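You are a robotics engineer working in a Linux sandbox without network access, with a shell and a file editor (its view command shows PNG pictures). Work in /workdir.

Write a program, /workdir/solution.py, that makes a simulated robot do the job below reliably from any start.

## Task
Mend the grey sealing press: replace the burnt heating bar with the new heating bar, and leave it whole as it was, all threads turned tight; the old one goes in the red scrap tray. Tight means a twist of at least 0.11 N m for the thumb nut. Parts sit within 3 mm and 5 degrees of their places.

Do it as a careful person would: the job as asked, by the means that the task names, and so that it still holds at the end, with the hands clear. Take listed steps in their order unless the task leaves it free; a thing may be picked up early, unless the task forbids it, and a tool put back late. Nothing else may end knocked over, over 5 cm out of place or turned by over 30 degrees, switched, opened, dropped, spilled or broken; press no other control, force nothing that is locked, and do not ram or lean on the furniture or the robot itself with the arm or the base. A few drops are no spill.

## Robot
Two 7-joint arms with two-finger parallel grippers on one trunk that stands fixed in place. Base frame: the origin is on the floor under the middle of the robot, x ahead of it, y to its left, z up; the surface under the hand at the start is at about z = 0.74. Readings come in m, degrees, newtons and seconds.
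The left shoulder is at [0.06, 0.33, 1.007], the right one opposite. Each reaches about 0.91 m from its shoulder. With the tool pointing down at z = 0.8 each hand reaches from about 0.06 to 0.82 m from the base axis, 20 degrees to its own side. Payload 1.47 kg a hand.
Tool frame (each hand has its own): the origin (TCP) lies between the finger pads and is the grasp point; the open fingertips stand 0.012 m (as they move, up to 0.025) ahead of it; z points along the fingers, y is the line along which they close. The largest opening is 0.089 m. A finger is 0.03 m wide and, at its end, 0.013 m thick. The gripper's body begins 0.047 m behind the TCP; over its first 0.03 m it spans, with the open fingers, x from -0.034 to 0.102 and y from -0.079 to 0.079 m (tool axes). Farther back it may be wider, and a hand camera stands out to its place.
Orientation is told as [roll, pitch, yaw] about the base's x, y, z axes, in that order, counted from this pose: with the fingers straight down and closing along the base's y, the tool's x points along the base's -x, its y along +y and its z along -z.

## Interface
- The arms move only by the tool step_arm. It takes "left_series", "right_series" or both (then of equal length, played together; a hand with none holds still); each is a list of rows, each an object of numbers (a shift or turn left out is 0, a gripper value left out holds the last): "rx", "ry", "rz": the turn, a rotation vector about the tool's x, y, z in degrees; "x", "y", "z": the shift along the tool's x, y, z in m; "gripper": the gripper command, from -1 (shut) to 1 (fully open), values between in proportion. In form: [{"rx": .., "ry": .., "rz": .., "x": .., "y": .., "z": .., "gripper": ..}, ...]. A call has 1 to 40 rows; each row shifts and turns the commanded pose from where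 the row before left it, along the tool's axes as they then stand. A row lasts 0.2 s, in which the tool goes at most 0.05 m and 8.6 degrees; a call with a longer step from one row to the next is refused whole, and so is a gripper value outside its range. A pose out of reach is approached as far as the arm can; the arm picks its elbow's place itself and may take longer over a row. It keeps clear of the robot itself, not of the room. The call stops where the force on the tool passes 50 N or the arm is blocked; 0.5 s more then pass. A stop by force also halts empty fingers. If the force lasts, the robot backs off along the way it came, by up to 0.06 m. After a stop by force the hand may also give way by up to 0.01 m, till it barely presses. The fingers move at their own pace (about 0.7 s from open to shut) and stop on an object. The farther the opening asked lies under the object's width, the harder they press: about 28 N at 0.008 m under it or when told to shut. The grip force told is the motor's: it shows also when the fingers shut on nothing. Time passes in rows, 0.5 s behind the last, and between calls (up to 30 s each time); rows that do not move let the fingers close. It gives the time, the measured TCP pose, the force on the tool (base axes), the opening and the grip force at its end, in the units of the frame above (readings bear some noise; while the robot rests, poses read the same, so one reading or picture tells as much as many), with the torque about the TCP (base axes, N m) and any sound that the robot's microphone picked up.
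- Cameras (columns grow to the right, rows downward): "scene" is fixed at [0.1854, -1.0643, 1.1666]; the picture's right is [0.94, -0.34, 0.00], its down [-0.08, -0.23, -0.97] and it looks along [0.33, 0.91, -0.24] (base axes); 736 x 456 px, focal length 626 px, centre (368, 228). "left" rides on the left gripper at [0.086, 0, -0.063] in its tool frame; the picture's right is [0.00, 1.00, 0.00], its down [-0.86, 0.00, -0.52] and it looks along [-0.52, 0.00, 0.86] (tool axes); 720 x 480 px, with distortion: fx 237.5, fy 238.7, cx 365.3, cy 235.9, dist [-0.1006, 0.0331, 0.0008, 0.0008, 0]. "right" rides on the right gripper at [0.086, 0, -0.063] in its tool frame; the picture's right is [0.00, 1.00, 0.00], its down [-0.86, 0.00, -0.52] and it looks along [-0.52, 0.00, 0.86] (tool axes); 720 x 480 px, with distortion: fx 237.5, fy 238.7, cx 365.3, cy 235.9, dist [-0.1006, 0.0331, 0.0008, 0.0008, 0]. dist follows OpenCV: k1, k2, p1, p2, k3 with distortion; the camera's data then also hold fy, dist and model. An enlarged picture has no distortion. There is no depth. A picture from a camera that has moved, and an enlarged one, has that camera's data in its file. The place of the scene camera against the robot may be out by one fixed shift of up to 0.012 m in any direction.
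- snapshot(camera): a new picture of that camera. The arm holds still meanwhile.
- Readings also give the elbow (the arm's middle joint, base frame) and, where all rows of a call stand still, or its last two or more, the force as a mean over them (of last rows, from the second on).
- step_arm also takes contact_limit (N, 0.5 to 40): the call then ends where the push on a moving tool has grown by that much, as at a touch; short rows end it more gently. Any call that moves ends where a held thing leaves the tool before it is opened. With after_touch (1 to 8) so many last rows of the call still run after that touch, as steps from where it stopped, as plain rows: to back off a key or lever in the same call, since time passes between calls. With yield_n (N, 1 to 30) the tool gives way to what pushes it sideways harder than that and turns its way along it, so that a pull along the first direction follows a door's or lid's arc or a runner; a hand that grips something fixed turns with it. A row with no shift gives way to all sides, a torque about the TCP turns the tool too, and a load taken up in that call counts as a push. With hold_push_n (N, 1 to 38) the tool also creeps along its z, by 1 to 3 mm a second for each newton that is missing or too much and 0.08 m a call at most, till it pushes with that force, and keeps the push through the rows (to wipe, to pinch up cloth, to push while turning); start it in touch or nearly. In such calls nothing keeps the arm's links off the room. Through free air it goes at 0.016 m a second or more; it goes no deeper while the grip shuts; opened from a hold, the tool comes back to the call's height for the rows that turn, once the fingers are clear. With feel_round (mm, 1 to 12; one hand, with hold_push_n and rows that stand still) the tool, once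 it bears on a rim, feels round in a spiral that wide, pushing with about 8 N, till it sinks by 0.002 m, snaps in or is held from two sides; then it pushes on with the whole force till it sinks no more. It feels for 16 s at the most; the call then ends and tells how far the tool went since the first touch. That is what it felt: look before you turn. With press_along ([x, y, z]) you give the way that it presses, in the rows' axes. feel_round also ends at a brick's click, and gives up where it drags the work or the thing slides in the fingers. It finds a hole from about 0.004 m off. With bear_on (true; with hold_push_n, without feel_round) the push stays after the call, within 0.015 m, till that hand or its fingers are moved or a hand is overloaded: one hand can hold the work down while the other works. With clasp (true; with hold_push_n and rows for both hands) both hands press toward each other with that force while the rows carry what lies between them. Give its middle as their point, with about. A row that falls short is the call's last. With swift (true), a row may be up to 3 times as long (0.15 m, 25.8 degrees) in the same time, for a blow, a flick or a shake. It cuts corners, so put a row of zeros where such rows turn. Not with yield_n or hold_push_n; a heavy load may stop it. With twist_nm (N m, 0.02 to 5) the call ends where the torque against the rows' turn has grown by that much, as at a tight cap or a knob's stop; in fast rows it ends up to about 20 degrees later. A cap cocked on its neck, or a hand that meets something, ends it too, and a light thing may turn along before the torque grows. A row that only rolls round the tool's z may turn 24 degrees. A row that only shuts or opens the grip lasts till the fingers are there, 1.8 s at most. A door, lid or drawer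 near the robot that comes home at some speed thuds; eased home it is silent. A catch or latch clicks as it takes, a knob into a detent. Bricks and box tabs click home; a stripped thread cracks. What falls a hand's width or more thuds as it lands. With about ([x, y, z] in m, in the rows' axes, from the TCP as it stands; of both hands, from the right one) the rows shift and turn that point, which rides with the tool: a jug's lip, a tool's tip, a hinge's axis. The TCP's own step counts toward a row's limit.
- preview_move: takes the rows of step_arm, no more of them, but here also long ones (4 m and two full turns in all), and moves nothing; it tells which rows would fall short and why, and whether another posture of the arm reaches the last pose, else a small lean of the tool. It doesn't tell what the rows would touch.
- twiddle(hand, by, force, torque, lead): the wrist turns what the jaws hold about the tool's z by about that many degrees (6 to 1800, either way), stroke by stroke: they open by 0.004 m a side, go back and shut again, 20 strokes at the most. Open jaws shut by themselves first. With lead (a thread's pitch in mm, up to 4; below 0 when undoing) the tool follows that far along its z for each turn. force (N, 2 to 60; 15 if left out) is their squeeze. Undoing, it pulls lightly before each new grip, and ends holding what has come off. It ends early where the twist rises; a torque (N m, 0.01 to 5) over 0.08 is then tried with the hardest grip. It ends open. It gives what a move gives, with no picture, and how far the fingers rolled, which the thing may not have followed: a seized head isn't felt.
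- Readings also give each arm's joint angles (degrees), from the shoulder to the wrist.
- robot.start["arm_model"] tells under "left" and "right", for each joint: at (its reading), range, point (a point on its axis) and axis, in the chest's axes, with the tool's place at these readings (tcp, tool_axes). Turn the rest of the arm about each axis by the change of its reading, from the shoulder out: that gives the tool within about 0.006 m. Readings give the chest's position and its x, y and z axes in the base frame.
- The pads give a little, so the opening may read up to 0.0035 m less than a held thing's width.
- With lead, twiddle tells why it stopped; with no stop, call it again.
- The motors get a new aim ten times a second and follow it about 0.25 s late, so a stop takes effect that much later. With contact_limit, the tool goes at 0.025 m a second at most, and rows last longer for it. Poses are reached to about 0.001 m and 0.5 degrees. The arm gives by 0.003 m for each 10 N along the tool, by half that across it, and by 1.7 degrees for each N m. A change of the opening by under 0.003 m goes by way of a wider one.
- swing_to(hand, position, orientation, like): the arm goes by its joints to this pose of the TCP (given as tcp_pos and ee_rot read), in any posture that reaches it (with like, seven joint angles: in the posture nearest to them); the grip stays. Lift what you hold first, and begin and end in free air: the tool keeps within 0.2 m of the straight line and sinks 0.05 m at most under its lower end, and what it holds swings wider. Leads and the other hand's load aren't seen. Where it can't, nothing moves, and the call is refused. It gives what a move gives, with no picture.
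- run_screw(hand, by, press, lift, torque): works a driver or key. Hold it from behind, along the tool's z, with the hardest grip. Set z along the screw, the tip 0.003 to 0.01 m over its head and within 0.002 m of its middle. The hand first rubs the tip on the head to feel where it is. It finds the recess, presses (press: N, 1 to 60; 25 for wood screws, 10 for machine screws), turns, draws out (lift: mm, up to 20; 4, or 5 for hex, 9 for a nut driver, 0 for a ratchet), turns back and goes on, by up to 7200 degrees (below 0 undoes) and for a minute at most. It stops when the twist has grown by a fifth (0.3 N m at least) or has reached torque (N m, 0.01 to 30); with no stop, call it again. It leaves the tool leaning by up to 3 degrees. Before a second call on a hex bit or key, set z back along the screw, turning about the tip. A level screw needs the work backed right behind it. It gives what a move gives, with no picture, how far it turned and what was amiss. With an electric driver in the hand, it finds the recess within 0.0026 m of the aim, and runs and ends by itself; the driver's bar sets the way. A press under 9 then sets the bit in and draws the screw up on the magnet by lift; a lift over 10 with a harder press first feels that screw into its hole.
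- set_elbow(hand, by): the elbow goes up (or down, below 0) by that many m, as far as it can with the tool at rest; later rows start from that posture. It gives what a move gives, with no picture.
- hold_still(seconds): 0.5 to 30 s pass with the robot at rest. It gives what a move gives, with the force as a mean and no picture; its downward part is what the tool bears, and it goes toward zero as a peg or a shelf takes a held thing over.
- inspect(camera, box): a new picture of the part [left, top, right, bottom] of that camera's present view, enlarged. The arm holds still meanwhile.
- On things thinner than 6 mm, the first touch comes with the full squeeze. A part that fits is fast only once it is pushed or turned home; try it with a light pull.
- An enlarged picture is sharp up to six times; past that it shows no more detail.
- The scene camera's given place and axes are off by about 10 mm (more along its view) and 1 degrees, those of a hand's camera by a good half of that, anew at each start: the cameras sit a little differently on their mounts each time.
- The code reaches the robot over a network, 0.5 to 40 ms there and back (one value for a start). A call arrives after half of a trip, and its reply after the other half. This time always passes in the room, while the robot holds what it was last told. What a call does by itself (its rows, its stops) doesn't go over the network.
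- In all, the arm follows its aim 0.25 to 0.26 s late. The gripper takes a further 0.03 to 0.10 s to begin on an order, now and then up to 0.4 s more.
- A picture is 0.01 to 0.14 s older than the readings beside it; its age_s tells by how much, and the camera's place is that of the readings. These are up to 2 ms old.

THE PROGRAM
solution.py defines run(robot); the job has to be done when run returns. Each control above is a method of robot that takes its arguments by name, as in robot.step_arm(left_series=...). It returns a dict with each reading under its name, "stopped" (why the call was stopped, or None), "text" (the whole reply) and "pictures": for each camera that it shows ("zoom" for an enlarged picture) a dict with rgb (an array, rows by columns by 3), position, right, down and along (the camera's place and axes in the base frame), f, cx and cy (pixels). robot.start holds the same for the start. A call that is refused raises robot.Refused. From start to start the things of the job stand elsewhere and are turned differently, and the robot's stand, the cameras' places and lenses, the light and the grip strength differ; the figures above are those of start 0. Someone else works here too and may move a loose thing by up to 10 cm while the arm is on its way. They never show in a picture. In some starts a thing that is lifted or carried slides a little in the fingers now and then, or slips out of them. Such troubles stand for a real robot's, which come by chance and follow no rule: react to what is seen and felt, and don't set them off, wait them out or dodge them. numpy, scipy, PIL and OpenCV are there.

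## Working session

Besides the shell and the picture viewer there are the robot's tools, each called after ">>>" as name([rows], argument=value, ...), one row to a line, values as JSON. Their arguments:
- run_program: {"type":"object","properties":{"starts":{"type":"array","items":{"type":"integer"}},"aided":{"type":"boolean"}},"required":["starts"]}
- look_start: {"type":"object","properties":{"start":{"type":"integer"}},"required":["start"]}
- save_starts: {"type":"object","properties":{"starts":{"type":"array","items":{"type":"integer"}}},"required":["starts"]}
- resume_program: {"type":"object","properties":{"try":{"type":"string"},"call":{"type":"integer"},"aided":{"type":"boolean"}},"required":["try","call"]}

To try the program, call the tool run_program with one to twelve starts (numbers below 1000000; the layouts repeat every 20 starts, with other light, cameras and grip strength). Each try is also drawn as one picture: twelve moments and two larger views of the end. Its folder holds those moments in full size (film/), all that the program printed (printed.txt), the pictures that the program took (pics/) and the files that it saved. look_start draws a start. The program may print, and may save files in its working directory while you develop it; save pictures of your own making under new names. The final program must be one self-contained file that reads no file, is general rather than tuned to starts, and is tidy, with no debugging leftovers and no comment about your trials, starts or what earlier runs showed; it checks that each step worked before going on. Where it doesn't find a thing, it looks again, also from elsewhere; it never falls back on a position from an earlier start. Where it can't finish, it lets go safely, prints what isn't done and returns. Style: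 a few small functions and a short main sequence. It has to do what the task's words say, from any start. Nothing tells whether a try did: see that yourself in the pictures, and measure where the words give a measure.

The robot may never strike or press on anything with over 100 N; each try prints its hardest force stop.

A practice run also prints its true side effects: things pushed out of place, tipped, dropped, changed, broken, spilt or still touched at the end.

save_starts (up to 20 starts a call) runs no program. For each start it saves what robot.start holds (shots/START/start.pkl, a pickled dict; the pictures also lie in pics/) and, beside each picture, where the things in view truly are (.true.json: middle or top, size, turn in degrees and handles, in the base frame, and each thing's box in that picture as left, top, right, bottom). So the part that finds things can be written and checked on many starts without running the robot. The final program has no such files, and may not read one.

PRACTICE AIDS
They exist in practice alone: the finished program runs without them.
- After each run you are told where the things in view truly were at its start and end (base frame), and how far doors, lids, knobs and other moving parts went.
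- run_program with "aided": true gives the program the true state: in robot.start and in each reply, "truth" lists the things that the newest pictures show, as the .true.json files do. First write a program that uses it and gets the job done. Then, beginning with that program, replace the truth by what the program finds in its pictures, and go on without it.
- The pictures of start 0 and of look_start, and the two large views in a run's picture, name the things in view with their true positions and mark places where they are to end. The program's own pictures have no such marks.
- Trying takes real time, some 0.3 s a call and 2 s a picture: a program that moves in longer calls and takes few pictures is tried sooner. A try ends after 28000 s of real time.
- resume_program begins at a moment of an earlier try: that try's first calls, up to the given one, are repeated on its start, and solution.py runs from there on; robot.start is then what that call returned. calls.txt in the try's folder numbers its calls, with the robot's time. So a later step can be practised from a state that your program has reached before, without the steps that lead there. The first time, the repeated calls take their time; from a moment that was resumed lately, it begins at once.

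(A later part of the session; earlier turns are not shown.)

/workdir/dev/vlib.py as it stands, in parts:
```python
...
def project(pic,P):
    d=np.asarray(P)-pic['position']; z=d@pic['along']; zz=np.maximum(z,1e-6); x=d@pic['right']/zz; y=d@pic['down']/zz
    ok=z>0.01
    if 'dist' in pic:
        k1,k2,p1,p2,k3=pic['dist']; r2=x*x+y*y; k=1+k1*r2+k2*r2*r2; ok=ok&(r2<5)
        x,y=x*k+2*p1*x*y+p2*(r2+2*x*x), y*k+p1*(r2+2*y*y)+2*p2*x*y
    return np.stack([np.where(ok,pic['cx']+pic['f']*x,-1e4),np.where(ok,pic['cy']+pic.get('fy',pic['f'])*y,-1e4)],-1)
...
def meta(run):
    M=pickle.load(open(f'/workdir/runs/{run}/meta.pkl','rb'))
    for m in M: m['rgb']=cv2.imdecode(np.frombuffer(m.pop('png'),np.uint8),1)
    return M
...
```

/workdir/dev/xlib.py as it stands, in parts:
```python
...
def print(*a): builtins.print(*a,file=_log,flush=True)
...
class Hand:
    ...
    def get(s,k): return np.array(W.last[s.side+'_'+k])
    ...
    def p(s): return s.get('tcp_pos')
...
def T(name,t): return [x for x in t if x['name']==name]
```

View /workdir/m.png

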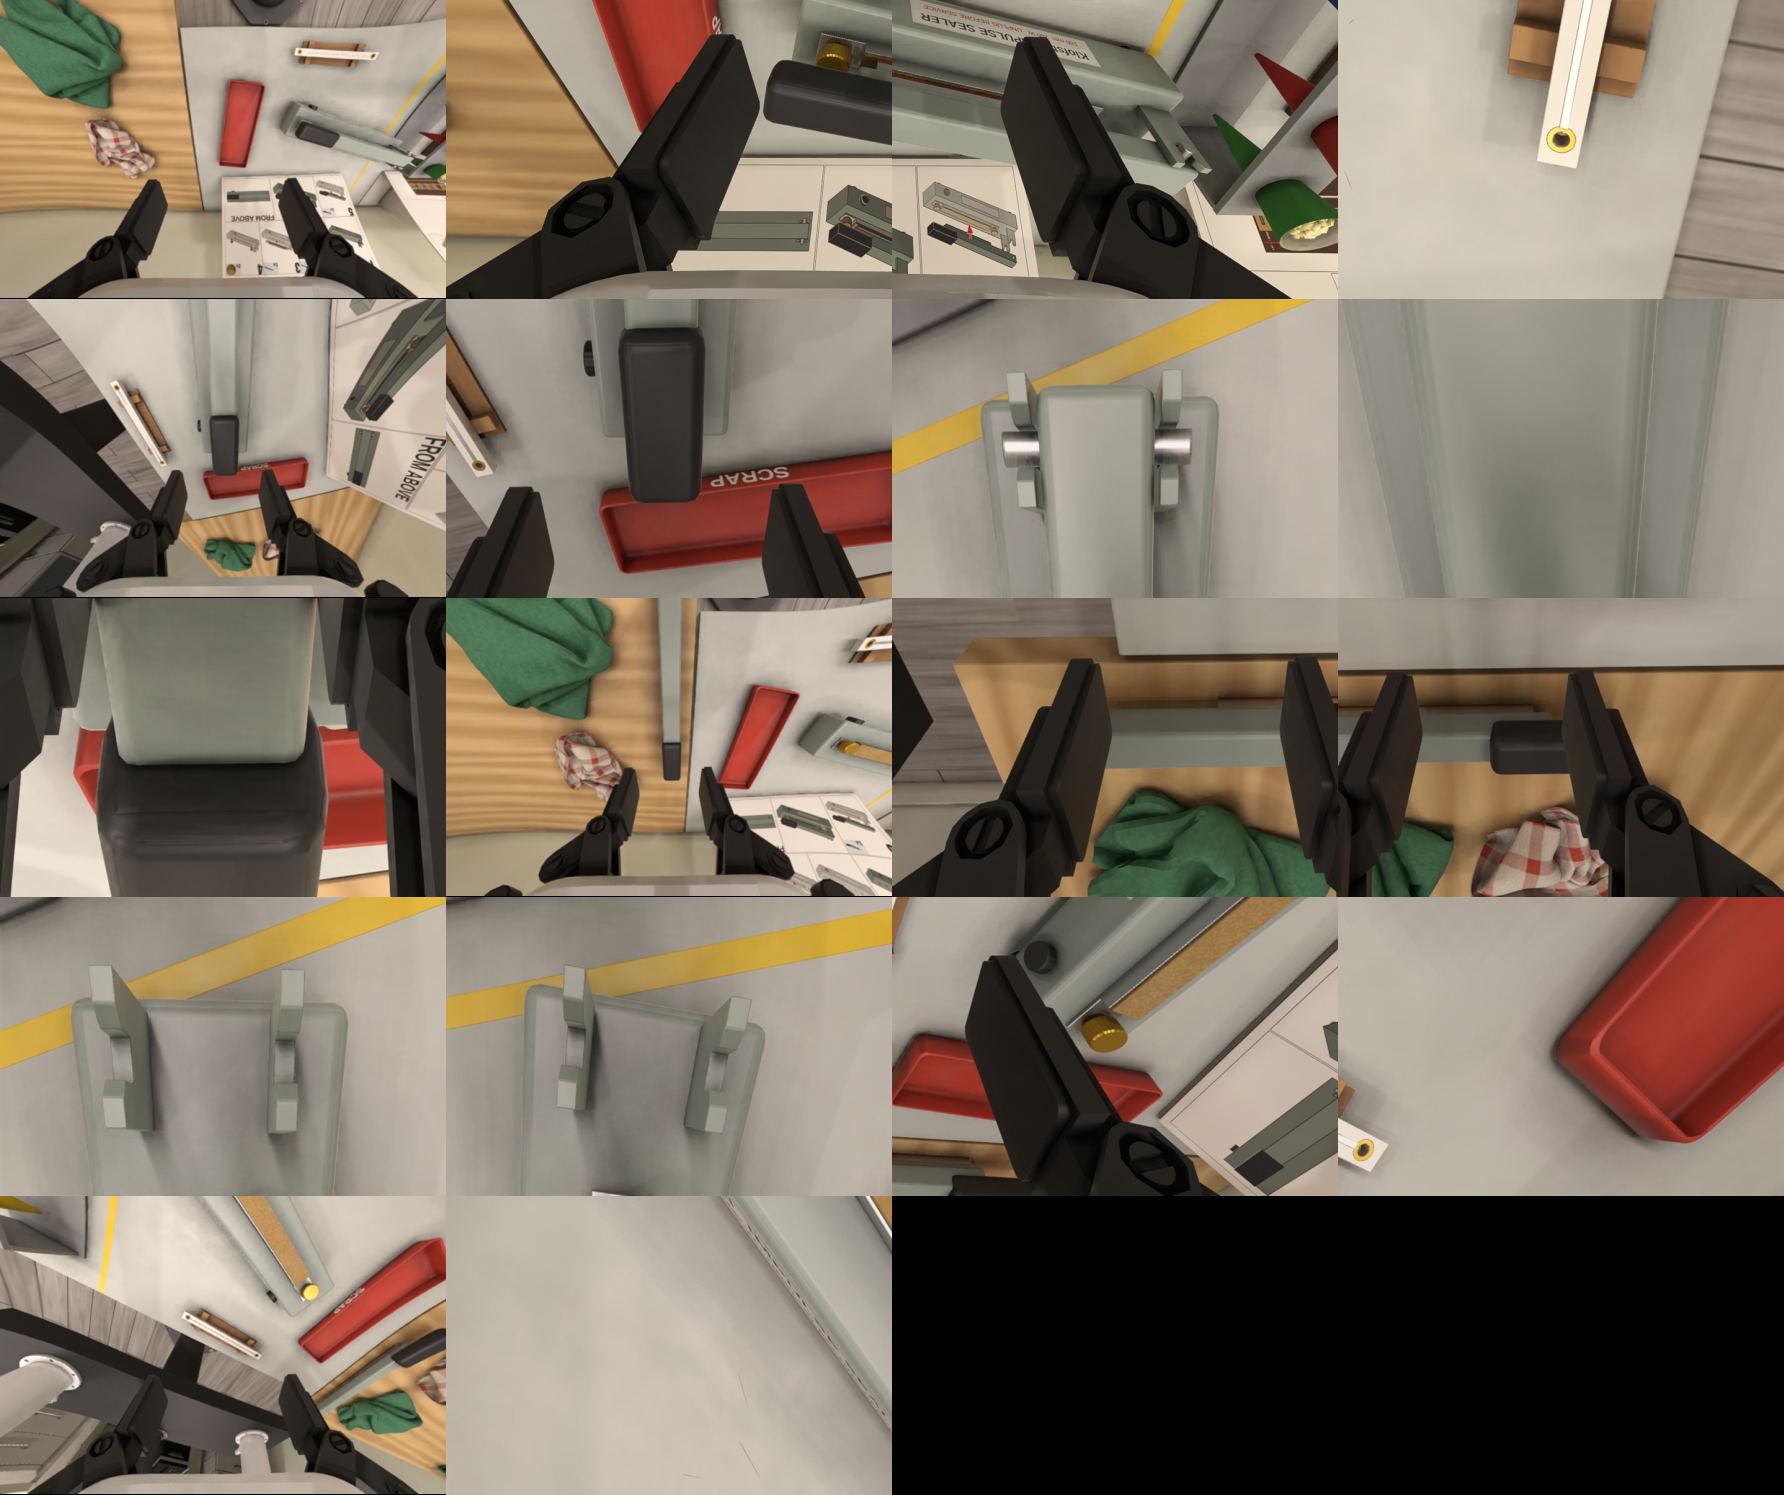

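```bash
cd /workdir/dev; cat > ba.py <<'E'
from vlib import *
from scipy.optimize import least_squares
from scipy.spatial.transform import Rotation as Rot
from scipy.ndimage import map_coordinates
def axes(m): 
    U,_,Vt=np.linalg.svd(np.stack([m['right'],m['down'],m['along']],1)); return U@Vt
def corrected(m,c):
    A=axes(m); B=A@Rot.from_rotvec(c[3:]).as_matrix()
    return dict(m,position=m['position']+A@c[:3],right=B[:,0],down=B[:,1],along=B[:,2])
def ring(m,P):
    rgb=m['rgb'].astype(np.float32)+5
    y=(np.minimum(rgb[...,0],rgb[...,1])-rgb[...,2])/rgb.max(2)
    med=np.median(y); y=cv2.GaussianBlur(y-med,(0,0),0.8)
    n,lab,st,cen=cv2.connectedComponentsWithStats((y>0.25).astype(np.uint8))
    uv=project(m,P); d=np.linalg.norm(P-m['position']); r=m['f']*0.005/d
    best=None
    for i in range(1,n):
        if 0.7*r*r<st[i,4]<6*r*r and np.linalg.norm(cen[i]+.5-uv)<4*r:
            cnt=max(cv2.findContours((lab==i).astype(np.uint8),cv2.RETR_EXTERNAL,cv2.CHAIN_APPROX_NONE)[0],key=len)
            h=cv2.convexHull(cnt)[:,0].astype(np.float32)
            if len(h)<8: continue
            (cx,cy),(a,b),an=cv2.fitEllipse(h)
            t=np.linspace(0,2*np.pi,90,endpoint=False); an=np.radians(an)
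            e=np.c_[a/2*np.cos(t),b/2*np.sin(t)]@np.array([[np.cos(an),np.sin(an)],[-np.sin(an),np.cos(an)]])
            nn=e/np.linalg.norm(e,axis=1)[:,None]; s=np.arange(-3,3.01,0.1)
            pts=np.array([cx,cy])+e[:,None]+nn[:,None]*s[None,:,None]
            v=map_coordinates(cv2.GaussianBlur(rgb[...,2],(0,0),0.8),[pts[...,1],pts[...,0]],order=3); g=np.gradient(v,axis=1); k=g.argmax(1)
            ok=(k>0)&(k<len(s)-1)&(g.max(1)>0.5*np.median(g.max(1)))
            if best is None or st[i,4]>best[0]: best=(st[i,4],pts[np.arange(90),k][ok]+0.5)
    return None if best is None else best[1]
def onplane(m,uv,z):
    d=m['along']+np.outer((uv[:,0]-m['cx'])/m['f'],m['right'])+np.outer((uv[:,1]-m['cy'])/m['f'],m['down'])
    return m['position']+d*((z-m['position'][2])/d[:,2])[:,None]
CAL={}
if __name__=='__main__':
  for run in ['011_start1','011_start3','011_start12','011_start20']:
    M=meta(run); bar=[t for m in M for t in m['truth'] if t['name']=='new heating bar'][0]
    c=np.array(bar['centre']); c[2]=0.761; a=np.radians(bar['yaw']); u=np.array([np.cos(a),np.sin(a),0])
    for side in ('left','right'):
        obs=[]
        for m in M:
            if m['tag'].startswith('eye') and m['side']==side:
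                e=int(m['tag'][3:]); pts=ring(m,c+e*0.082*u)
                if pts is not None and len(pts)>60: obs.append((m,e,pts))
        def res(x,split=False):
            out=[]
            for m,e,pts in obs:
                P=onplane(corrected(m,x[:6]),pts,x[10]); q=x[6:8] if e<0 else x[8:10]
                out.append((np.linalg.norm(P[:,:2]-q,axis=1)-x[11])*1000)
            return out if split else np.concatenate(out)
        x0=np.r_[np.zeros(6),(c-0.082*u)[:2],(c+0.082*u)[:2],0.761,0.005]
        def res0(x): return np.concatenate([(onplane(corrected(m,x[:6]),pts,x[10]).mean(0)[:2]-(x[6:8] if e<0 else x[8:10]))*1000 for m,e,pts in obs]+[[x[11]-0.005]])
        x=least_squares(res0,x0,loss='soft_l1',f_scale=0.5,x_scale=0.001).x
        x=least_squares(res,x,loss='cauchy',f_scale=0.1,x_scale=0.001).x
        print(run,side,len(obs),'t mm',x[:3]*1000,'rot deg',np.degrees(x[3:6]),'c',(x[6:8]+x[8:10])/2,c[:2],'len %.5f z %.5f r %.5f rms %.3f'%(np.linalg.norm(x[6:8]-x[8:10]),x[10],x[11],np.median(np.abs(res(x)))*1.48))
        CAL[run,side]=x[:6]
  pickle.dump(CAL,open('cal.pkl','wb'))
  # pixel convention
  w,z=M[4],M[5]
  for off in (0,0.5):
    X,Y=np.meshgrid(np.arange(720)+off,np.arange(480)+off); d=z['along']+((X-z['cx'])/z['f'])[...,None]*z['right']+((Y-z['cy'])/z['f'])[...,None]*z['down']
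    uv=(project(w,z['position']+d)-off).astype(np.float32); im=cv2.remap(w['rgb'],uv[...,0],uv[...,1],cv2.INTER_CUBIC)
    Wm=np.eye(2,3,dtype=np.float32); g=lambda a:cv2.GaussianBlur(a.mean(2).astype(np.float32),(0,0),3)
    print(off,cv2.findTransformECC(g(im),g(z['rgb']),Wm,cv2.MOTION_TRANSLATION)[1][:,2],{k:z[k] for k in ('f','cx','cy','along')},w['along'],w['f'],w['fy'])
E
python3 ba.py
```

```text
011_start1 left 18 t mm [ 2.9765 -0.5605  1.5567] rot deg [-0.254  -0.3645  0.43  ] c [0.3843 0.0773] [0.385 0.078] len 0.16399 z 0.76182 r 0.00499 rms 0.080
011_start1 right 18 t mm [-1.0131 -3.535  -1.5034] rot deg [0.2391 0.0887 0.017 ] c [0.3848 0.0775] [0.385 0.078] len 0.16399 z 0.76075 r 0.00498 rms 0.094
011_start3 left 18 t mm [ 1.7489 -0.3695  2.7295] rot deg [-0.1184 -0.7531  1.2737] c [0.4736 0.0685] [0.474 0.069] len 0.16447 z 0.76198 r 0.00502 rms 0.113
011_start3 right 17 t mm [-2.6836 10.7816 -1.6429] rot deg [ 0.312  -0.0737  0.4184] c [0.4734 0.0684] [0.474 0.069] len 0.16485 z 0.76046 r 0.00502 rms 0.088
011_start12 left 16 t mm [  5.3425   3.0691 -10.3836] rot deg [-0.3297 -0.9648  0.6145] c [ 0.3993 -0.007 ] [ 0.399 -0.007] len 0.16534 z 0.76178 r 0.00503 rms 0.109
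011_start12 right 15 t mm [ 2.5718 -0.6929  4.0233] rot deg [0.1087 0.1528 1.0246] c [ 0.3995 -0.0063] [ 0.399 -0.007] len 0.16108 z 0.76050 r 0.00489 rms 0.115
011_start20 left 15 t mm [ 5.1082  0.2132 -1.6819] rot deg [-0.626   0.2502 -0.3006] c [0.4842 0.0195] [0.484 0.02 ] len 0.16331 z 0.76210 r 0.00494 rms 0.095
011_start20 right 15 t mm [ 2.4361 -2.5245 -3.4796] rot deg [ 0.3956  0.1573 -0.0688] c [0.484 0.02 ] [0.484 0.02 ] len 0.16485 z 0.76068 r 0.00502 rms 0.073
0 [1.0207 0.7177] {'f': 653.3, 'cx': 762.1, 'cy': -62.4, 'along': array([ 0.5172,  0.0005, -0.8559])} [ 0.5172  0.0005 -0.8559] 237.5 238.7
0.5 [ 0.0481 -0.2097] {'f': 653.3, 'cx': 762.1, 'cy': -62.4, 'along': array([ 0.5172,  0.0005, -0.8559])} [ 0.5172  0.0005 -0.8559] 237.5 238.7
```

```bash
cd /workdir/dev; python3 - <<'E'
from vlib import *
for s in range(0,20,3):
    st=pickle.load(open(f'../shots/{s}/start.pkl','rb'))
    print(s,[(p['f'],p.get('fy'),p['cx'],p['cy'],p.get('dist',[0])[0]) for p in st['pictures'].values()])
E
cat > ba2.py <<'E'
from ba import *
def corrected2(m,c):
    o=corrected(m,c[:6]); o['f']=m['f']*(1+c[6]); 
    if 'fy' in m: o['fy']=m['fy']*(1+c[6])
    if len(c)>7: o['cx']=m['cx']+c[7]*m['f']; o['cy']=m['cy']+c[8]*m['f']
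    return o
if __name__=='__main__':
  for run in ['011_start1','011_start3','011_start12','011_start20']:
    M=meta(run); bar=[t for m in M for t in m['truth'] if t['name']=='new heating bar'][0]
    c=np.array(bar['centre']); c[2]=0.761; a=np.radians(bar['yaw']); u=np.array([np.cos(a),np.sin(a),0])
    for side in ('left','right'):
        obs=[]
        for m in M:
            if m['tag'].startswith('eye') and m['side']==side:
                e=int(m['tag'][3:]); pts=ring(m,c+e*0.082*u)
                if pts is not None and len(pts)>60: obs.append((m,e,pts))
        for nc in (7,9):
            def res(x):
                out=[]
                for m,e,pts in obs:
                    P=onplane(corrected2(m,x[6:]),pts,x[4]); q=x[0:2] if e<0 else x[2:4]
                    out.append((np.linalg.norm(P[:,:2]-q,axis=1)-x[5])*1000)
                return np.concatenate(out)
            x0=np.r_[(c-0.082*u)[:2],(c+0.082*u)[:2],0.761,0.005,np.zeros(nc)]
            def res0(x): return np.concatenate([(onplane(corrected2(m,x[6:]),pts,x[4]).mean(0)[:2]-(x[0:2] if e<0 else x[2:4]))*1000 for m,e,pts in obs]+[[x[5]-0.005]])
            x=least_squares(res0,x0,loss='soft_l1',f_scale=0.5,x_scale=0.001).x
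            x=least_squares(res,x,loss='cauchy',f_scale=0.1,x_scale=0.001).x
            print(run,side,'t',(x[6:9]*1000).round(1),'rot',np.degrees(x[9:12]).round(2),'f',x[12:],'c',(x[0:2]+x[2:4])/2,'len %.5f z %.5f r %.5f rms %.3f'%(np.linalg.norm(x[0:2]-x[2:4]),x[4],x[5],np.median(np.abs(res(x)))*1.48))
            if nc==7: CAL[run,side]=x[6:]
  pickle.dump(CAL,open('cal.pkl','wb'))
E
python3 ba2.py
```

```text
0 [(626.4, None, 368.0, 228.0, 0), (237.5, 238.7, 365.3, 235.9, np.float64(-0.1006)), (237.5, 238.7, 365.3, 235.9, np.float64(-0.1006))]
3 [(626.4, None, 368.0, 228.0, 0), (237.5, 238.7, 365.3, 235.9, np.float64(-0.1006)), (237.5, 238.7, 365.3, 235.9, np.float64(-0.1006))]
6 [(626.4, None, 368.0, 228.0, 0), (237.5, 238.7, 365.3, 235.9, np.float64(-0.1006)), (237.5, 238.7, 365.3, 235.9, np.float64(-0.1006))]
9 [(626.4, None, 368.0, 228.0, 0), (237.5, 238.7, 365.3, 235.9, np.float64(-0.1006)), (237.5, 238.7, 365.3, 235.9, np.float64(-0.1006))]
12 [(626.4, None, 368.0, 228.0, 0), (237.5, 238.7, 365.3, 235.9, np.float64(-0.1006)), (237.5, 238.7, 365.3, 235.9, np.float64(-0.1006))]
15 [(626.4, None, 368.0, 228.0, 0), (237.5, 238.7, 365.3, 235.9, np.float64(-0.1006)), (237.5, 238.7, 365.3, 235.9, np.float64(-0.1006))]
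18 [(538.9, None, 368.0, 228.0, 0), (237.5, 238.7, 365.3, 235.9, np.float64(-0.1006)), (237.5, 238.7, 365.3, 235.9, np.float64(-0.1006))]
011_start1 left t [ 3.  -0.5  1.5] rot [-0.24 -0.36  0.42] f [0.0006] c [0.3843 0.0773] len 0.16394 z 0.76182 r 0.00498 rms 0.082
011_start1 left t [ 3.1 -0.3  1.4] rot [-0.28 -0.55  0.55] f [ 0.0055 -0.002   0.0036] c [0.3843 0.0772] len 0.16315 z 0.76179 r 0.00496 rms 0.081
011_start1 right t [-1.1 -3.7 -1.2] rot [ 0.18  0.13 -0.03] f [-0.003] c [0.3848 0.0774] len 0.16420 z 0.76074 r 0.00499 rms 0.089
011_start1 right t [-0.9 -3.6 -1.1] rot [ 0.12 -0.02  0.08] f [ 0.0002 -0.0011  0.0029] c [0.3848 0.0775] len 0.16347 z 0.76077 r 0.00497 rms 0.085
011_start3 left t [1.5 0.6 2.6] rot [ 0.26 -0.64  1.07] f [0.0132] c [0.4738 0.0686] len 0.16306 z 0.76196 r 0.00497 rms 0.112
011_start3 left t [1.3 1.1 2.4] rot [ 0.18 -0.48  1.  ] f [0.0178 0.0017 0.0047] c [0.4739 0.0686] len 0.16225 z 0.76197 r 0.00495 rms 0.091
011_start3 right t [-2.6 10.6 -1.1] rot [ 0.24 -0.11  0.46] f [-0.0037] c [0.4734 0.0683] len 0.16494 z 0.76047 r 0.00502 rms 0.085
011_start3 right t [-2.6 10.3  0.2] rot [ 0.37 -0.17  0.52] f [-0.0096 -0.0005 -0.0041] c [0.4734 0.0683] len 0.16516 z 0.76049 r 0.00503 rms 0.080
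011_start12 left t [  5.1   3.1 -10.5] rot [-0.23 -0.92  0.62] f [0.0059] c [ 0.3993 -0.007 ] len 0.16450 z 0.76184 r 0.00501 rms 0.104
011_start12 left t [ 4.9  2.8 -9.4] rot [-0.25 -0.67  0.55] f [0.0048 0.0036 0.0007] c [ 0.3994 -0.007 ] len 0.16401 z 0.76169 r 0.00499 rms 0.081
011_start12 right t [ 2.5 -0.8  4.3] rot [0.09 0.16 1.03] f [-0.0011] c [ 0.3995 -0.0063] len 0.16105 z 0.76051 r 0.00489 rms 0.115
011_start12 right t [ 2.4 -0.7  4.2] rot [0.14 0.36 1.02] f [-0.0002  0.0028 -0.0003] c [ 0.3994 -0.0062] len 0.16101 z 0.76050 r 0.00488 rms 0.115
011_start20 left t [ 5.1  0.1 -1.4] rot [-0.71  0.24 -0.27] f [-0.0039] c [0.4842 0.0196] len 0.16362 z 0.76210 r 0.00494 rms 0.094
011_start20 left t [ 5.2  0.3 -1.8] rot [-0.73  0.18 -0.29] f [-0.0021 -0.0011  0.0014] c [0.4842 0.0196] len 0.16357 z 0.76211 r 0.00494 rms 0.094
011_start20 right t [ 2.5 -2.3 -4.1] rot [ 0.45  0.15 -0.09] f [0.0035] c [0.484  0.0201] len 0.16481 z 0.76069 r 0.00502 rms 0.070
011_start20 right t [ 2.4 -2.4 -3.8] rot [ 0.48  0.2  -0.08] f [ 0.0026  0.0005 -0.0006] c [0.484  0.0201] len 0.16477 z 0.76068 r 0.00501 rms 0.065
```

```bash
cd /workdir/dev; cat > ba3.py <<'E'
from ba import *
for run,side in [('011_start12','right'),('011_start12','left'),('011_start1','left'),('011_start3','right')]:
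    M=meta(run); bar=[t for m in M for t in m['truth'] if t['name']=='new heating bar'][0]
    c=np.array(bar['centre']); c[2]=0.761; a=np.radians(bar['yaw']); u=np.array([np.cos(a),np.sin(a),0])
    obs=[]
    for m in M:
        if m['tag'].startswith('eye') and m['side']==side:
            e=int(m['tag'][3:]); pts=ring(m,c+e*0.082*u)
            if pts is not None and len(pts)>60: obs.append((m,e,pts))
    def cen(m,pts,x):
        P=onplane(corrected(m,x[:6]),pts,x[10])[:,:2]; o=P.mean(0); P=P-o
        s=np.linalg.lstsq(np.c_[2*P,np.ones(len(P))],(P*P).sum(1),rcond=None)[0]; return s[:2]+o, np.sqrt(s[2]+s[:2]@s[:2])
    x0=np.r_[np.zeros(6),(c-0.082*u)[:2],(c+0.082*u)[:2],0.761]
    def res0(x): return np.concatenate([(cen(m,pts,x)[0]-(x[6:8] if e<0 else x[8:10]))*1000 for m,e,pts in obs])
    x=least_squares(res0,x0,loss='soft_l1',f_scale=0.1,x_scale=0.001).x
    print(run,side,x[:3]*1000,np.degrees(x[3:6]),np.linalg.norm(x[6:8]-x[8:10]),x[10])
    for (m,e,pts),r in zip(obs,res0(x).reshape(-1,2)): print('  ',e,r.round(2),round(cen(m,pts,x)[1]*1000,2),m['p'],Rot.from_matrix(m['R']@np.diag([-1,1,-1])).as_euler('xyz',degrees=True).round(0),(m['R'].T@(m['position']-m['p'])*1000).round(1),m['age_s'])
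E
python3 ba3.py | cut -c1-150 | sed 's/  */ /g' | head -36
```

```text
011_start12 right [ 3.2033 -0.538 1.7614] [-0.0503 -0.0257 1.1471] 0.1626929164438318 0.760462611295657
 1 [-0.01 -0.37] 4.93 [ 0.4368 -0.0085 0.9297] [0. 0. 0.] [ 86. 0.2 -63.1] 0.042
 1 [-0.05 0.19] 4.9 [ 0.4251 -0.0377 0.9304] [ 0. -0. -50.] [ 86.6 0.4 -62.8] 0.029
 -1 [-0.06 -0.02] 4.95 [ 0.3931 -0.0466 0.9494] [ 0. 0. -100.] [ 86.3 -0.3 -63. ] 0.024
 1 [-0.04 -0.1 ] 4.87 [ 0.3931 -0.0466 0.9494] [ 0. 0. -100.] [ 86.3 -0.3 -63. ] 0.037
 -1 [-0.16 0.18] 4.93 [ 0.3641 -0.027 0.93 ] [ 0. 0. -150.] [ 86.6 -0.7 -63. ] 0.019
 1 [-0.03 0.19] 4.91 [ 0.3641 -0.027 0.93 ] [ 0. 0. -150.] [ 86.6 -0.7 -63. ] 0.023
 -1 [ 0.18 -0.06] 4.93 [ 0.4672 -0.0477 0.9269] [-22. 0. -90.] [ 86.7 0.2 -63. ] 0.029
 1 [ 0.07 -0.05] 4.91 [ 0.4672 -0.0477 0.9269] [-22. 0. -90.] [ 86.7 0.2 -63. ] 0.032
 -1 [0.26 0.02] 4.97 [ 0.332 -0.0476 0.9272] [ 22. 0. -90.] [ 86.9 -0.1 -63.1] 0.023
 1 [ 0.17 -0.02] 4.87 [ 0.332 -0.0476 0.9272] [ 22. 0. -90.] [ 86.9 -0.1 -63.1] 0.037
 -1 [-0.02 -0.13] 4.96 [0.364 0.0063 0.9603] [ 0. -22. -20.] [ 86.8 0.5 -63.2] 0.044
 1 [-0.32 -0.05] 4.9 [0.364 0.0063 0.9603] [ 0. -22. -20.] [ 86.8 0.5 -63.2] 0.024
 -1 [-0.02 0.05] 4.94 [ 0.4926 -0.0405 0.9154] [ -0. 20. -20.] [ 86.2 0.5 -62.8] 0.038
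 1 [0.03 0.17] 4.92 [ 0.4926 -0.0405 0.9154] [ -0. 20. -20.] [ 86.2 0.5 -62.8] 0.052
 1 [0.05 0.01] 4.89 [ 0.4195 -0.0422 1.049 ] [ -0. 0. -60.] [ 86.8 0. -62.9] 0.021
011_start12 left [ 5.4213 3.2384 -11.2056] [-0.355 -0.992 0.6699] 0.16594675651968777 0.7617432994391052
 -1 [0.03 0.11] 5.05 [ 0.4387 -0.0061 0.9304] [ 0. -0. 0.] [ 86.2 0.1 -64.2] 0.044
 1 [ 0.03 -0.09] 5.03 [ 0.4387 -0.0061 0.9304] [ 0. -0. 0.] [ 86.2 0.1 -64.2] 0.048
 1 [ 0.18 -0.19] 5.04 [0.4257 0.0224 0.9297] [ 0. -0. 50.] [ 86.2 0.2 -63.8] 0.038
 -1 [-0.13 0.05] 5.02 [0.3918 0.0314 0.9506] [ -0. 0. 100.] [ 85.8 0.4 -63.7] 0.053
 1 [-0.04 0.21] 5.02 [0.3918 0.0314 0.9506] [ -0. 0. 100.] [ 85.8 0.4 -63.7] 0.023
 -1 [ 0.06 -0.01] 5.01 [0.364 0.0122 0.9295] [ -0. -0. 150.] [ 86.1 -0. -63.6] 0.038
 1 [0.09 0.07] 5.04 [0.364 0.0122 0.9295] [ -0. -0. 150.] [ 86.1 -0. -63.6] 0.032
 -1 [ 0.18 -0.1 ] 5.09 [0.3315 0.0327 0.927 ] [-22. 0. 90.] [ 86.2 0. -63.5] 0.047
 1 [-0.05 -0.15] 5.03 [0.3315 0.0327 0.927 ] [-22. 0. 90.] [ 86.2 0. -63.5] 0.031
 -1 [-0.12 -0.01] 5.03 [0.4658 0.0341 0.9274] [22. 0. 90.] [ 86.1 0.8 -64. ] 0.045
 1 [-0.23 0.17] 5.07 [0.4658 0.0341 0.9274] [22. 0. 90.] [ 86.1 0.8 -64. ] 0.039
 -1 [-0.02 0.02] 5.07 [ 0.3633 -0.0206 0.9602] [ 0. -22. 20.] [ 86.3 0.2 -64. ] 0.047
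 1 [-0.52 -0.07] 5.02 [ 0.3633 -0.0206 0.9602] [ 0. -22. 20.] [ 86.3 0.2 -64. ] 0.02
 -1 [ 0.01 -0.04] 5.03 [0.4912 0.0259 0.9169] [ 0. 20. 20.] [ 86.6 0.3 -63.6] 0.034
 1 [0.1 0.09] 5.04 [0.4912 0.0259 0.9169] [ 0. 20. 20.] [ 86.6 0.3 -63.6] 0.028
 1 [ 0.02 -0. ] 4.99 [0.4188 0.0274 1.0505] [-0. -0. 60.] [ 85.9 0.2 -64. ] 0.049
011_start1 left [ 2.95 -0.4869 1.1452] [-0.2716 -0.3754 0.4951] 0.1643202368424065 0.7618328595078732
 -1 [-0.02 0.05] 4.97 [0.4241 0.0797 0.9322] [ 0. -0. 0.] [ 86.4 0. -63.9] 0.037
 1 [0.06 0.07] 5.0 [0.4241 0.0797 0.9322] [ 0. -0. 0.] [ 86.4 0. -63.9] 0.04
```

```bash
cd /workdir/dev; cat > ba4.py <<'E'
from ba import *
import sys
NOM=np.array([[0,1,0],[-0.8559,0,-0.5172],[-0.5172,0,0.8559]]).T
def cam(m,src):
    A=axes(m); p=m['position']
    if src in('tcp',): A=m['R']@NOM
    if src in('tcp','mix'): p=m['p']+A@NOM.T@[0.086,0,-0.063]
    return p,A
def plane(m,pts,x,src,z):
    p,A=cam(m,src); B=A@Rot.from_rotvec(x[3:6]).as_matrix(); p=p+A@x[:3]
    a=(pts[:,0]-m['cx'])/m['f']; b=(pts[:,1]-m['cy'])/m['f']
    L=np.zeros(6); L[:len(x)-6]=x[6:]
    r2=a*a+b*b; k=1+L[0]+L[1]*r2
    d=np.c_[a*k+L[2],b*k*(1+L[4])+L[3],np.ones(len(a))]@B.T
    return (p+d*((z-p[2])/d[:,2])[:,None])[:,:2]
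def circ(P):
    o=P.mean(0); P=P-o; s=np.linalg.lstsq(np.c_[2*P,np.ones(len(P))],(P*P).sum(1),rcond=None)[0]; return s[:2]+o, np.sqrt(s[2]+s[:2]@s[:2])
try: D=pickle.load(open('eyes.pkl','rb'))
except:
  D={}
  for run in ['011_start1','011_start3','011_start12','011_start20']:
    M=meta(run); bar=[t for m in M for t in m['truth'] if t['name']=='new heating bar'][0]
    c=np.array(bar['centre']); c[2]=0.761; a=np.radians(bar['yaw']); u=np.array([np.cos(a),np.sin(a),0])
    for side in ('left','right'):
        obs=[]
        for m in M:
            if m['tag'].startswith('eye') and m['side']==side:
                e=int(m['tag'][3:]); pts=ring(m,c+e*0.082*u)
                if pts is not None and len(pts)>60: obs.append(({k:v for k,v in m.items() if k not in('rgb','truth')},e,pts))
        D[run,side]=(c,u,obs)
  pickle.dump(D,open('eyes.pkl','wb'))
if __name__=='__main__':
 for src,nl in [('cam',0),('tcp',0),('mix',0),('cam',2),('cam',5)]:
  print(src,nl)
  for (run,side),(c,u,obs) in D.items():
    x0=np.r_[(c-0.082*u)[:2],(c+0.082*u)[:2],0.761,np.zeros(6+nl)]
    def res0(x): return np.concatenate([(circ(plane(m,pts,x[5:],src,x[4]))[0]-(x[0:2] if e<0 else x[2:4]))*1000 for m,e,pts in obs])
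    x=least_squares(res0,x0,loss='soft_l1',f_scale=0.2,x_scale=0.001).x
    rr=[circ(plane(m,pts,x[5:],src,x[4]))[1]*1000 for m,e,pts in obs]
    print('  ',run[9:],side[0],(x[5:8]*1000).round(1),np.degrees(x[8:11]).round(2),x[11:].round(3),'len %.4f z %.4f rms %.3f r %.2f %.2f'%(np.linalg.norm(x[0:2]-x[2:4]),x[4],res0(x).std(),np.mean(rr),np.std(rr)))
E
python3 ba4.py| sed 's/  */ /g'
```

```text
cam 0
 1 l [ 2.9 -0.5 1.1] [-0.27 -0.32 0.4 ] [] len 0.1643 z 0.7618 rms 0.142 r 4.97 0.02
 1 r [-0.9 -3.5 -1.4] [0.25 0.02 0.11] [] len 0.1639 z 0.7608 rms 0.114 r 4.97 0.02
 3 l [ 1.7 -0.3 2.7] [-0.12 -0.7 1.18] [] len 0.1646 z 0.7619 rms 0.135 r 4.99 0.02
 3 r [-3.1 10.7 1.2] [0.51 0.17 0.05] [] len 0.1632 z 0.7605 rms 0.122 r 4.91 0.08
 12 l [ 5.3 3.1 -10.8] [-0.36 -0.96 0.63] [] len 0.1657 z 0.7617 rms 0.138 r 5.03 0.02
 12 r [ 3.3 -0.5 0.9] [-0.12 -0.02 1.1 ] [] len 0.1632 z 0.7605 rms 0.135 r 4.94 0.03
 20 l [ 5.1 0.3 -2. ] [-0.63 0.18 -0.14] [] len 0.1637 z 0.7620 rms 0.125 r 4.94 0.03
 20 r [ 2.5 -2.4 -4. ] [ 0.39 0.14 -0.06] [] len 0.1652 z 0.7607 rms 0.068 r 5.01 0.01
tcp 0
 1 l [2.5 0.5 1.1] [-0.02 -0.32 0.62] [] len 0.1643 z 0.7612 rms 0.138 r 4.97 0.02
 1 r [ 0.4 -3.7 -1.6] [ 0.25 -0.54 0.87] [] len 0.1641 z 0.7606 rms 0.144 r 4.97 0.02
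 3 l [ 1. -1. 3.1] [-0.23 -0.23 0.35] [] len 0.1640 z 0.7613 rms 0.114 r 4.98 0.01
 3 r [-3.3 6.4 3.1] [ 0.68 0.35 -0.3 ] [] len 0.1618 z 0.7608 rms 0.109 r 4.87 0.08
 12 l [ 4.3 1.8 -9.7] [-0.46 -0.32 -0.46] [] len 0.1649 z 0.7605 rms 0.115 r 5.00 0.02
 12 r [ 2.1 -0.2 1.1] [-0.01 0.49 0.32] [] len 0.1628 z 0.7611 rms 0.099 r 4.92 0.03
 20 l [ 4.7 1. -3.2] [-0.53 0.23 -0.05] [] len 0.1645 z 0.7610 rms 0.090 r 4.96 0.03
 20 r [ 2.1 -3.2 -0.8] [ 0.5 0.24 -0.17] [] len 0.1631 z 0.7606 rms 0.164 r 4.95 0.01
mix 0
 1 l [ 2.6 -0.7 0.9] [-0.29 -0.23 0.36] [] len 0.1643 z 0.7610 rms 0.133 r 4.97 0.02
 1 r [-0.6 -3.2 -1.2] [ 0.41 -0.13 0.47] [] len 0.1639 z 0.7605 rms 0.115 r 4.97 0.02
 3 l [ 1.5 -1.5 3.2] [-0.31 -0.49 0.73] [] len 0.1640 z 0.7611 rms 0.102 r 4.97 0.01
 3 r [-3.2 6.7 0.8] [ 0.53 0.25 -0.2 ] [] len 0.1632 z 0.7610 rms 0.097 r 4.91 0.08
 12 l [ 4.7 2.1 -10.6] [-0.49 -0.53 -0.16] [] len 0.1654 z 0.7608 rms 0.104 r 5.02 0.02
 12 r [ 3.6 -0.1 -0.7] [-0.14 -0.1 0.98] [] len 0.1639 z 0.7610 rms 0.108 r 4.96 0.03
 20 l [ 5.3 0.7 -3.4] [-0.6 0.16 -0.12] [] len 0.1646 z 0.7609 rms 0.065 r 4.96 0.03
 20 r [ 2.1 -2.6 -1.7] [ 0.52 0.32 -0.33] [] len 0.1636 z 0.7609 rms 0.080 r 4.96 0.01
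cam 2
 1 l [2.9 0. 0.6] [ 0.07 -0.34 0.44] [-0.012 -0.007] len 0.1626 z 0.7618 rms 0.134 r 4.92 0.02
 1 r [-0.8 -3.4 -1.5] [ 0.36 -0.01 0.15] [-0.004 -0.005] len 0.1632 z 0.7608 rms 0.108 r 4.94 0.01
 3 l [1.2 1.3 1.5] [ 0.5 -0.52 0.93] [-0.022 -0.006] len 0.1623 z 0.7620 rms 0.100 r 4.92 0.03
 3 r [-3. 10.4 1.7] [0.41 0.11 0.13] [0.005 0.001] len 0.1635 z 0.7605 rms 0.121 r 4.92 0.08
 12 l [ 5.4 3.1 -11.1] [-0.46 -0.97 0.62] [0.003 0.003] len 0.1665 z 0.7618 rms 0.138 r 5.05 0.02
 12 r [ 3.2 -0.6 1.5] [-0.14 -0. 1.11] [0.002 0.001] len 0.1632 z 0.7605 rms 0.135 r 4.94 0.03
 20 l [ 5.2 0.1 -1.7] [-0.76 0.17 -0.1 ] [0.006 0.001] len 0.1642 z 0.7620 rms 0.122 r 4.95 0.03
 20 r [ 2.5 -2.1 -4.8] [ 0.46 0.14 -0.09] [-0.004 -0.001] len 0.1652 z 0.7607 rms 0.067 r 5.01 0.02
cam 5
 1 l [2.9 0. 1.9] [-2.23 -0.34 0.37] [ 0.003 0.046 0.001 -0.038 -0.001] len 0.1640 z 0.7619 rms 0.124 r 4.99 0.03
 1 r [-0.8 -3.4 -1.5] [ 0.49 -0.05 0.16] [-0.004 -0.008 0.001 0.002 -0. ] len 0.1631 z 0.7608 rms 0.108 r 4.94 0.01
 3 l [1.4 0.7 0.1] [ 2.21 -0.54 1.08] [-0.02 -0.034 -0.001 0.035 -0.003] len 0.1640 z 0.7620 rms 0.096 r 4.96 0.02
 3 r [-3.1 10.8 -2.2] [ 3.42 0.19 -0.14] [-0.022 -0.063 0.001 0.048 0.004] len 0.1619 z 0.7604 rms 0.113 r 4.84 0.10
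 12 l [ 5. 2.9 -8.7] [-2.09 -0.74 0.64] [ 0.004 0.035 -0.003 -0.032 0.002] len 0.1645 z 0.7617 rms 0.128 r 5.01 0.03
 12 r [3.1 0.3 4.4] [-3.48 0.32 1. ] [ 0.005 0.067 -0.005 -0.067 0.008] len 0.1604 z 0.7604 rms 0.124 r 4.88 0.05
 20 l [ 5.2 0.4 -0.9] [-1.68 0.17 -0.08] [ 0.002 0.014 -0. -0.02 0.003] len 0.1627 z 0.7620 rms 0.121 r 4.91 0.03
 20 r [ 2.5 -2.1 -6.5] [ 2.03 0.09 -0.09] [-0.013 -0.035 0.001 0.027 0. ] len 0.1649 z 0.7607 rms 0.065 r 4.99 0.01
```

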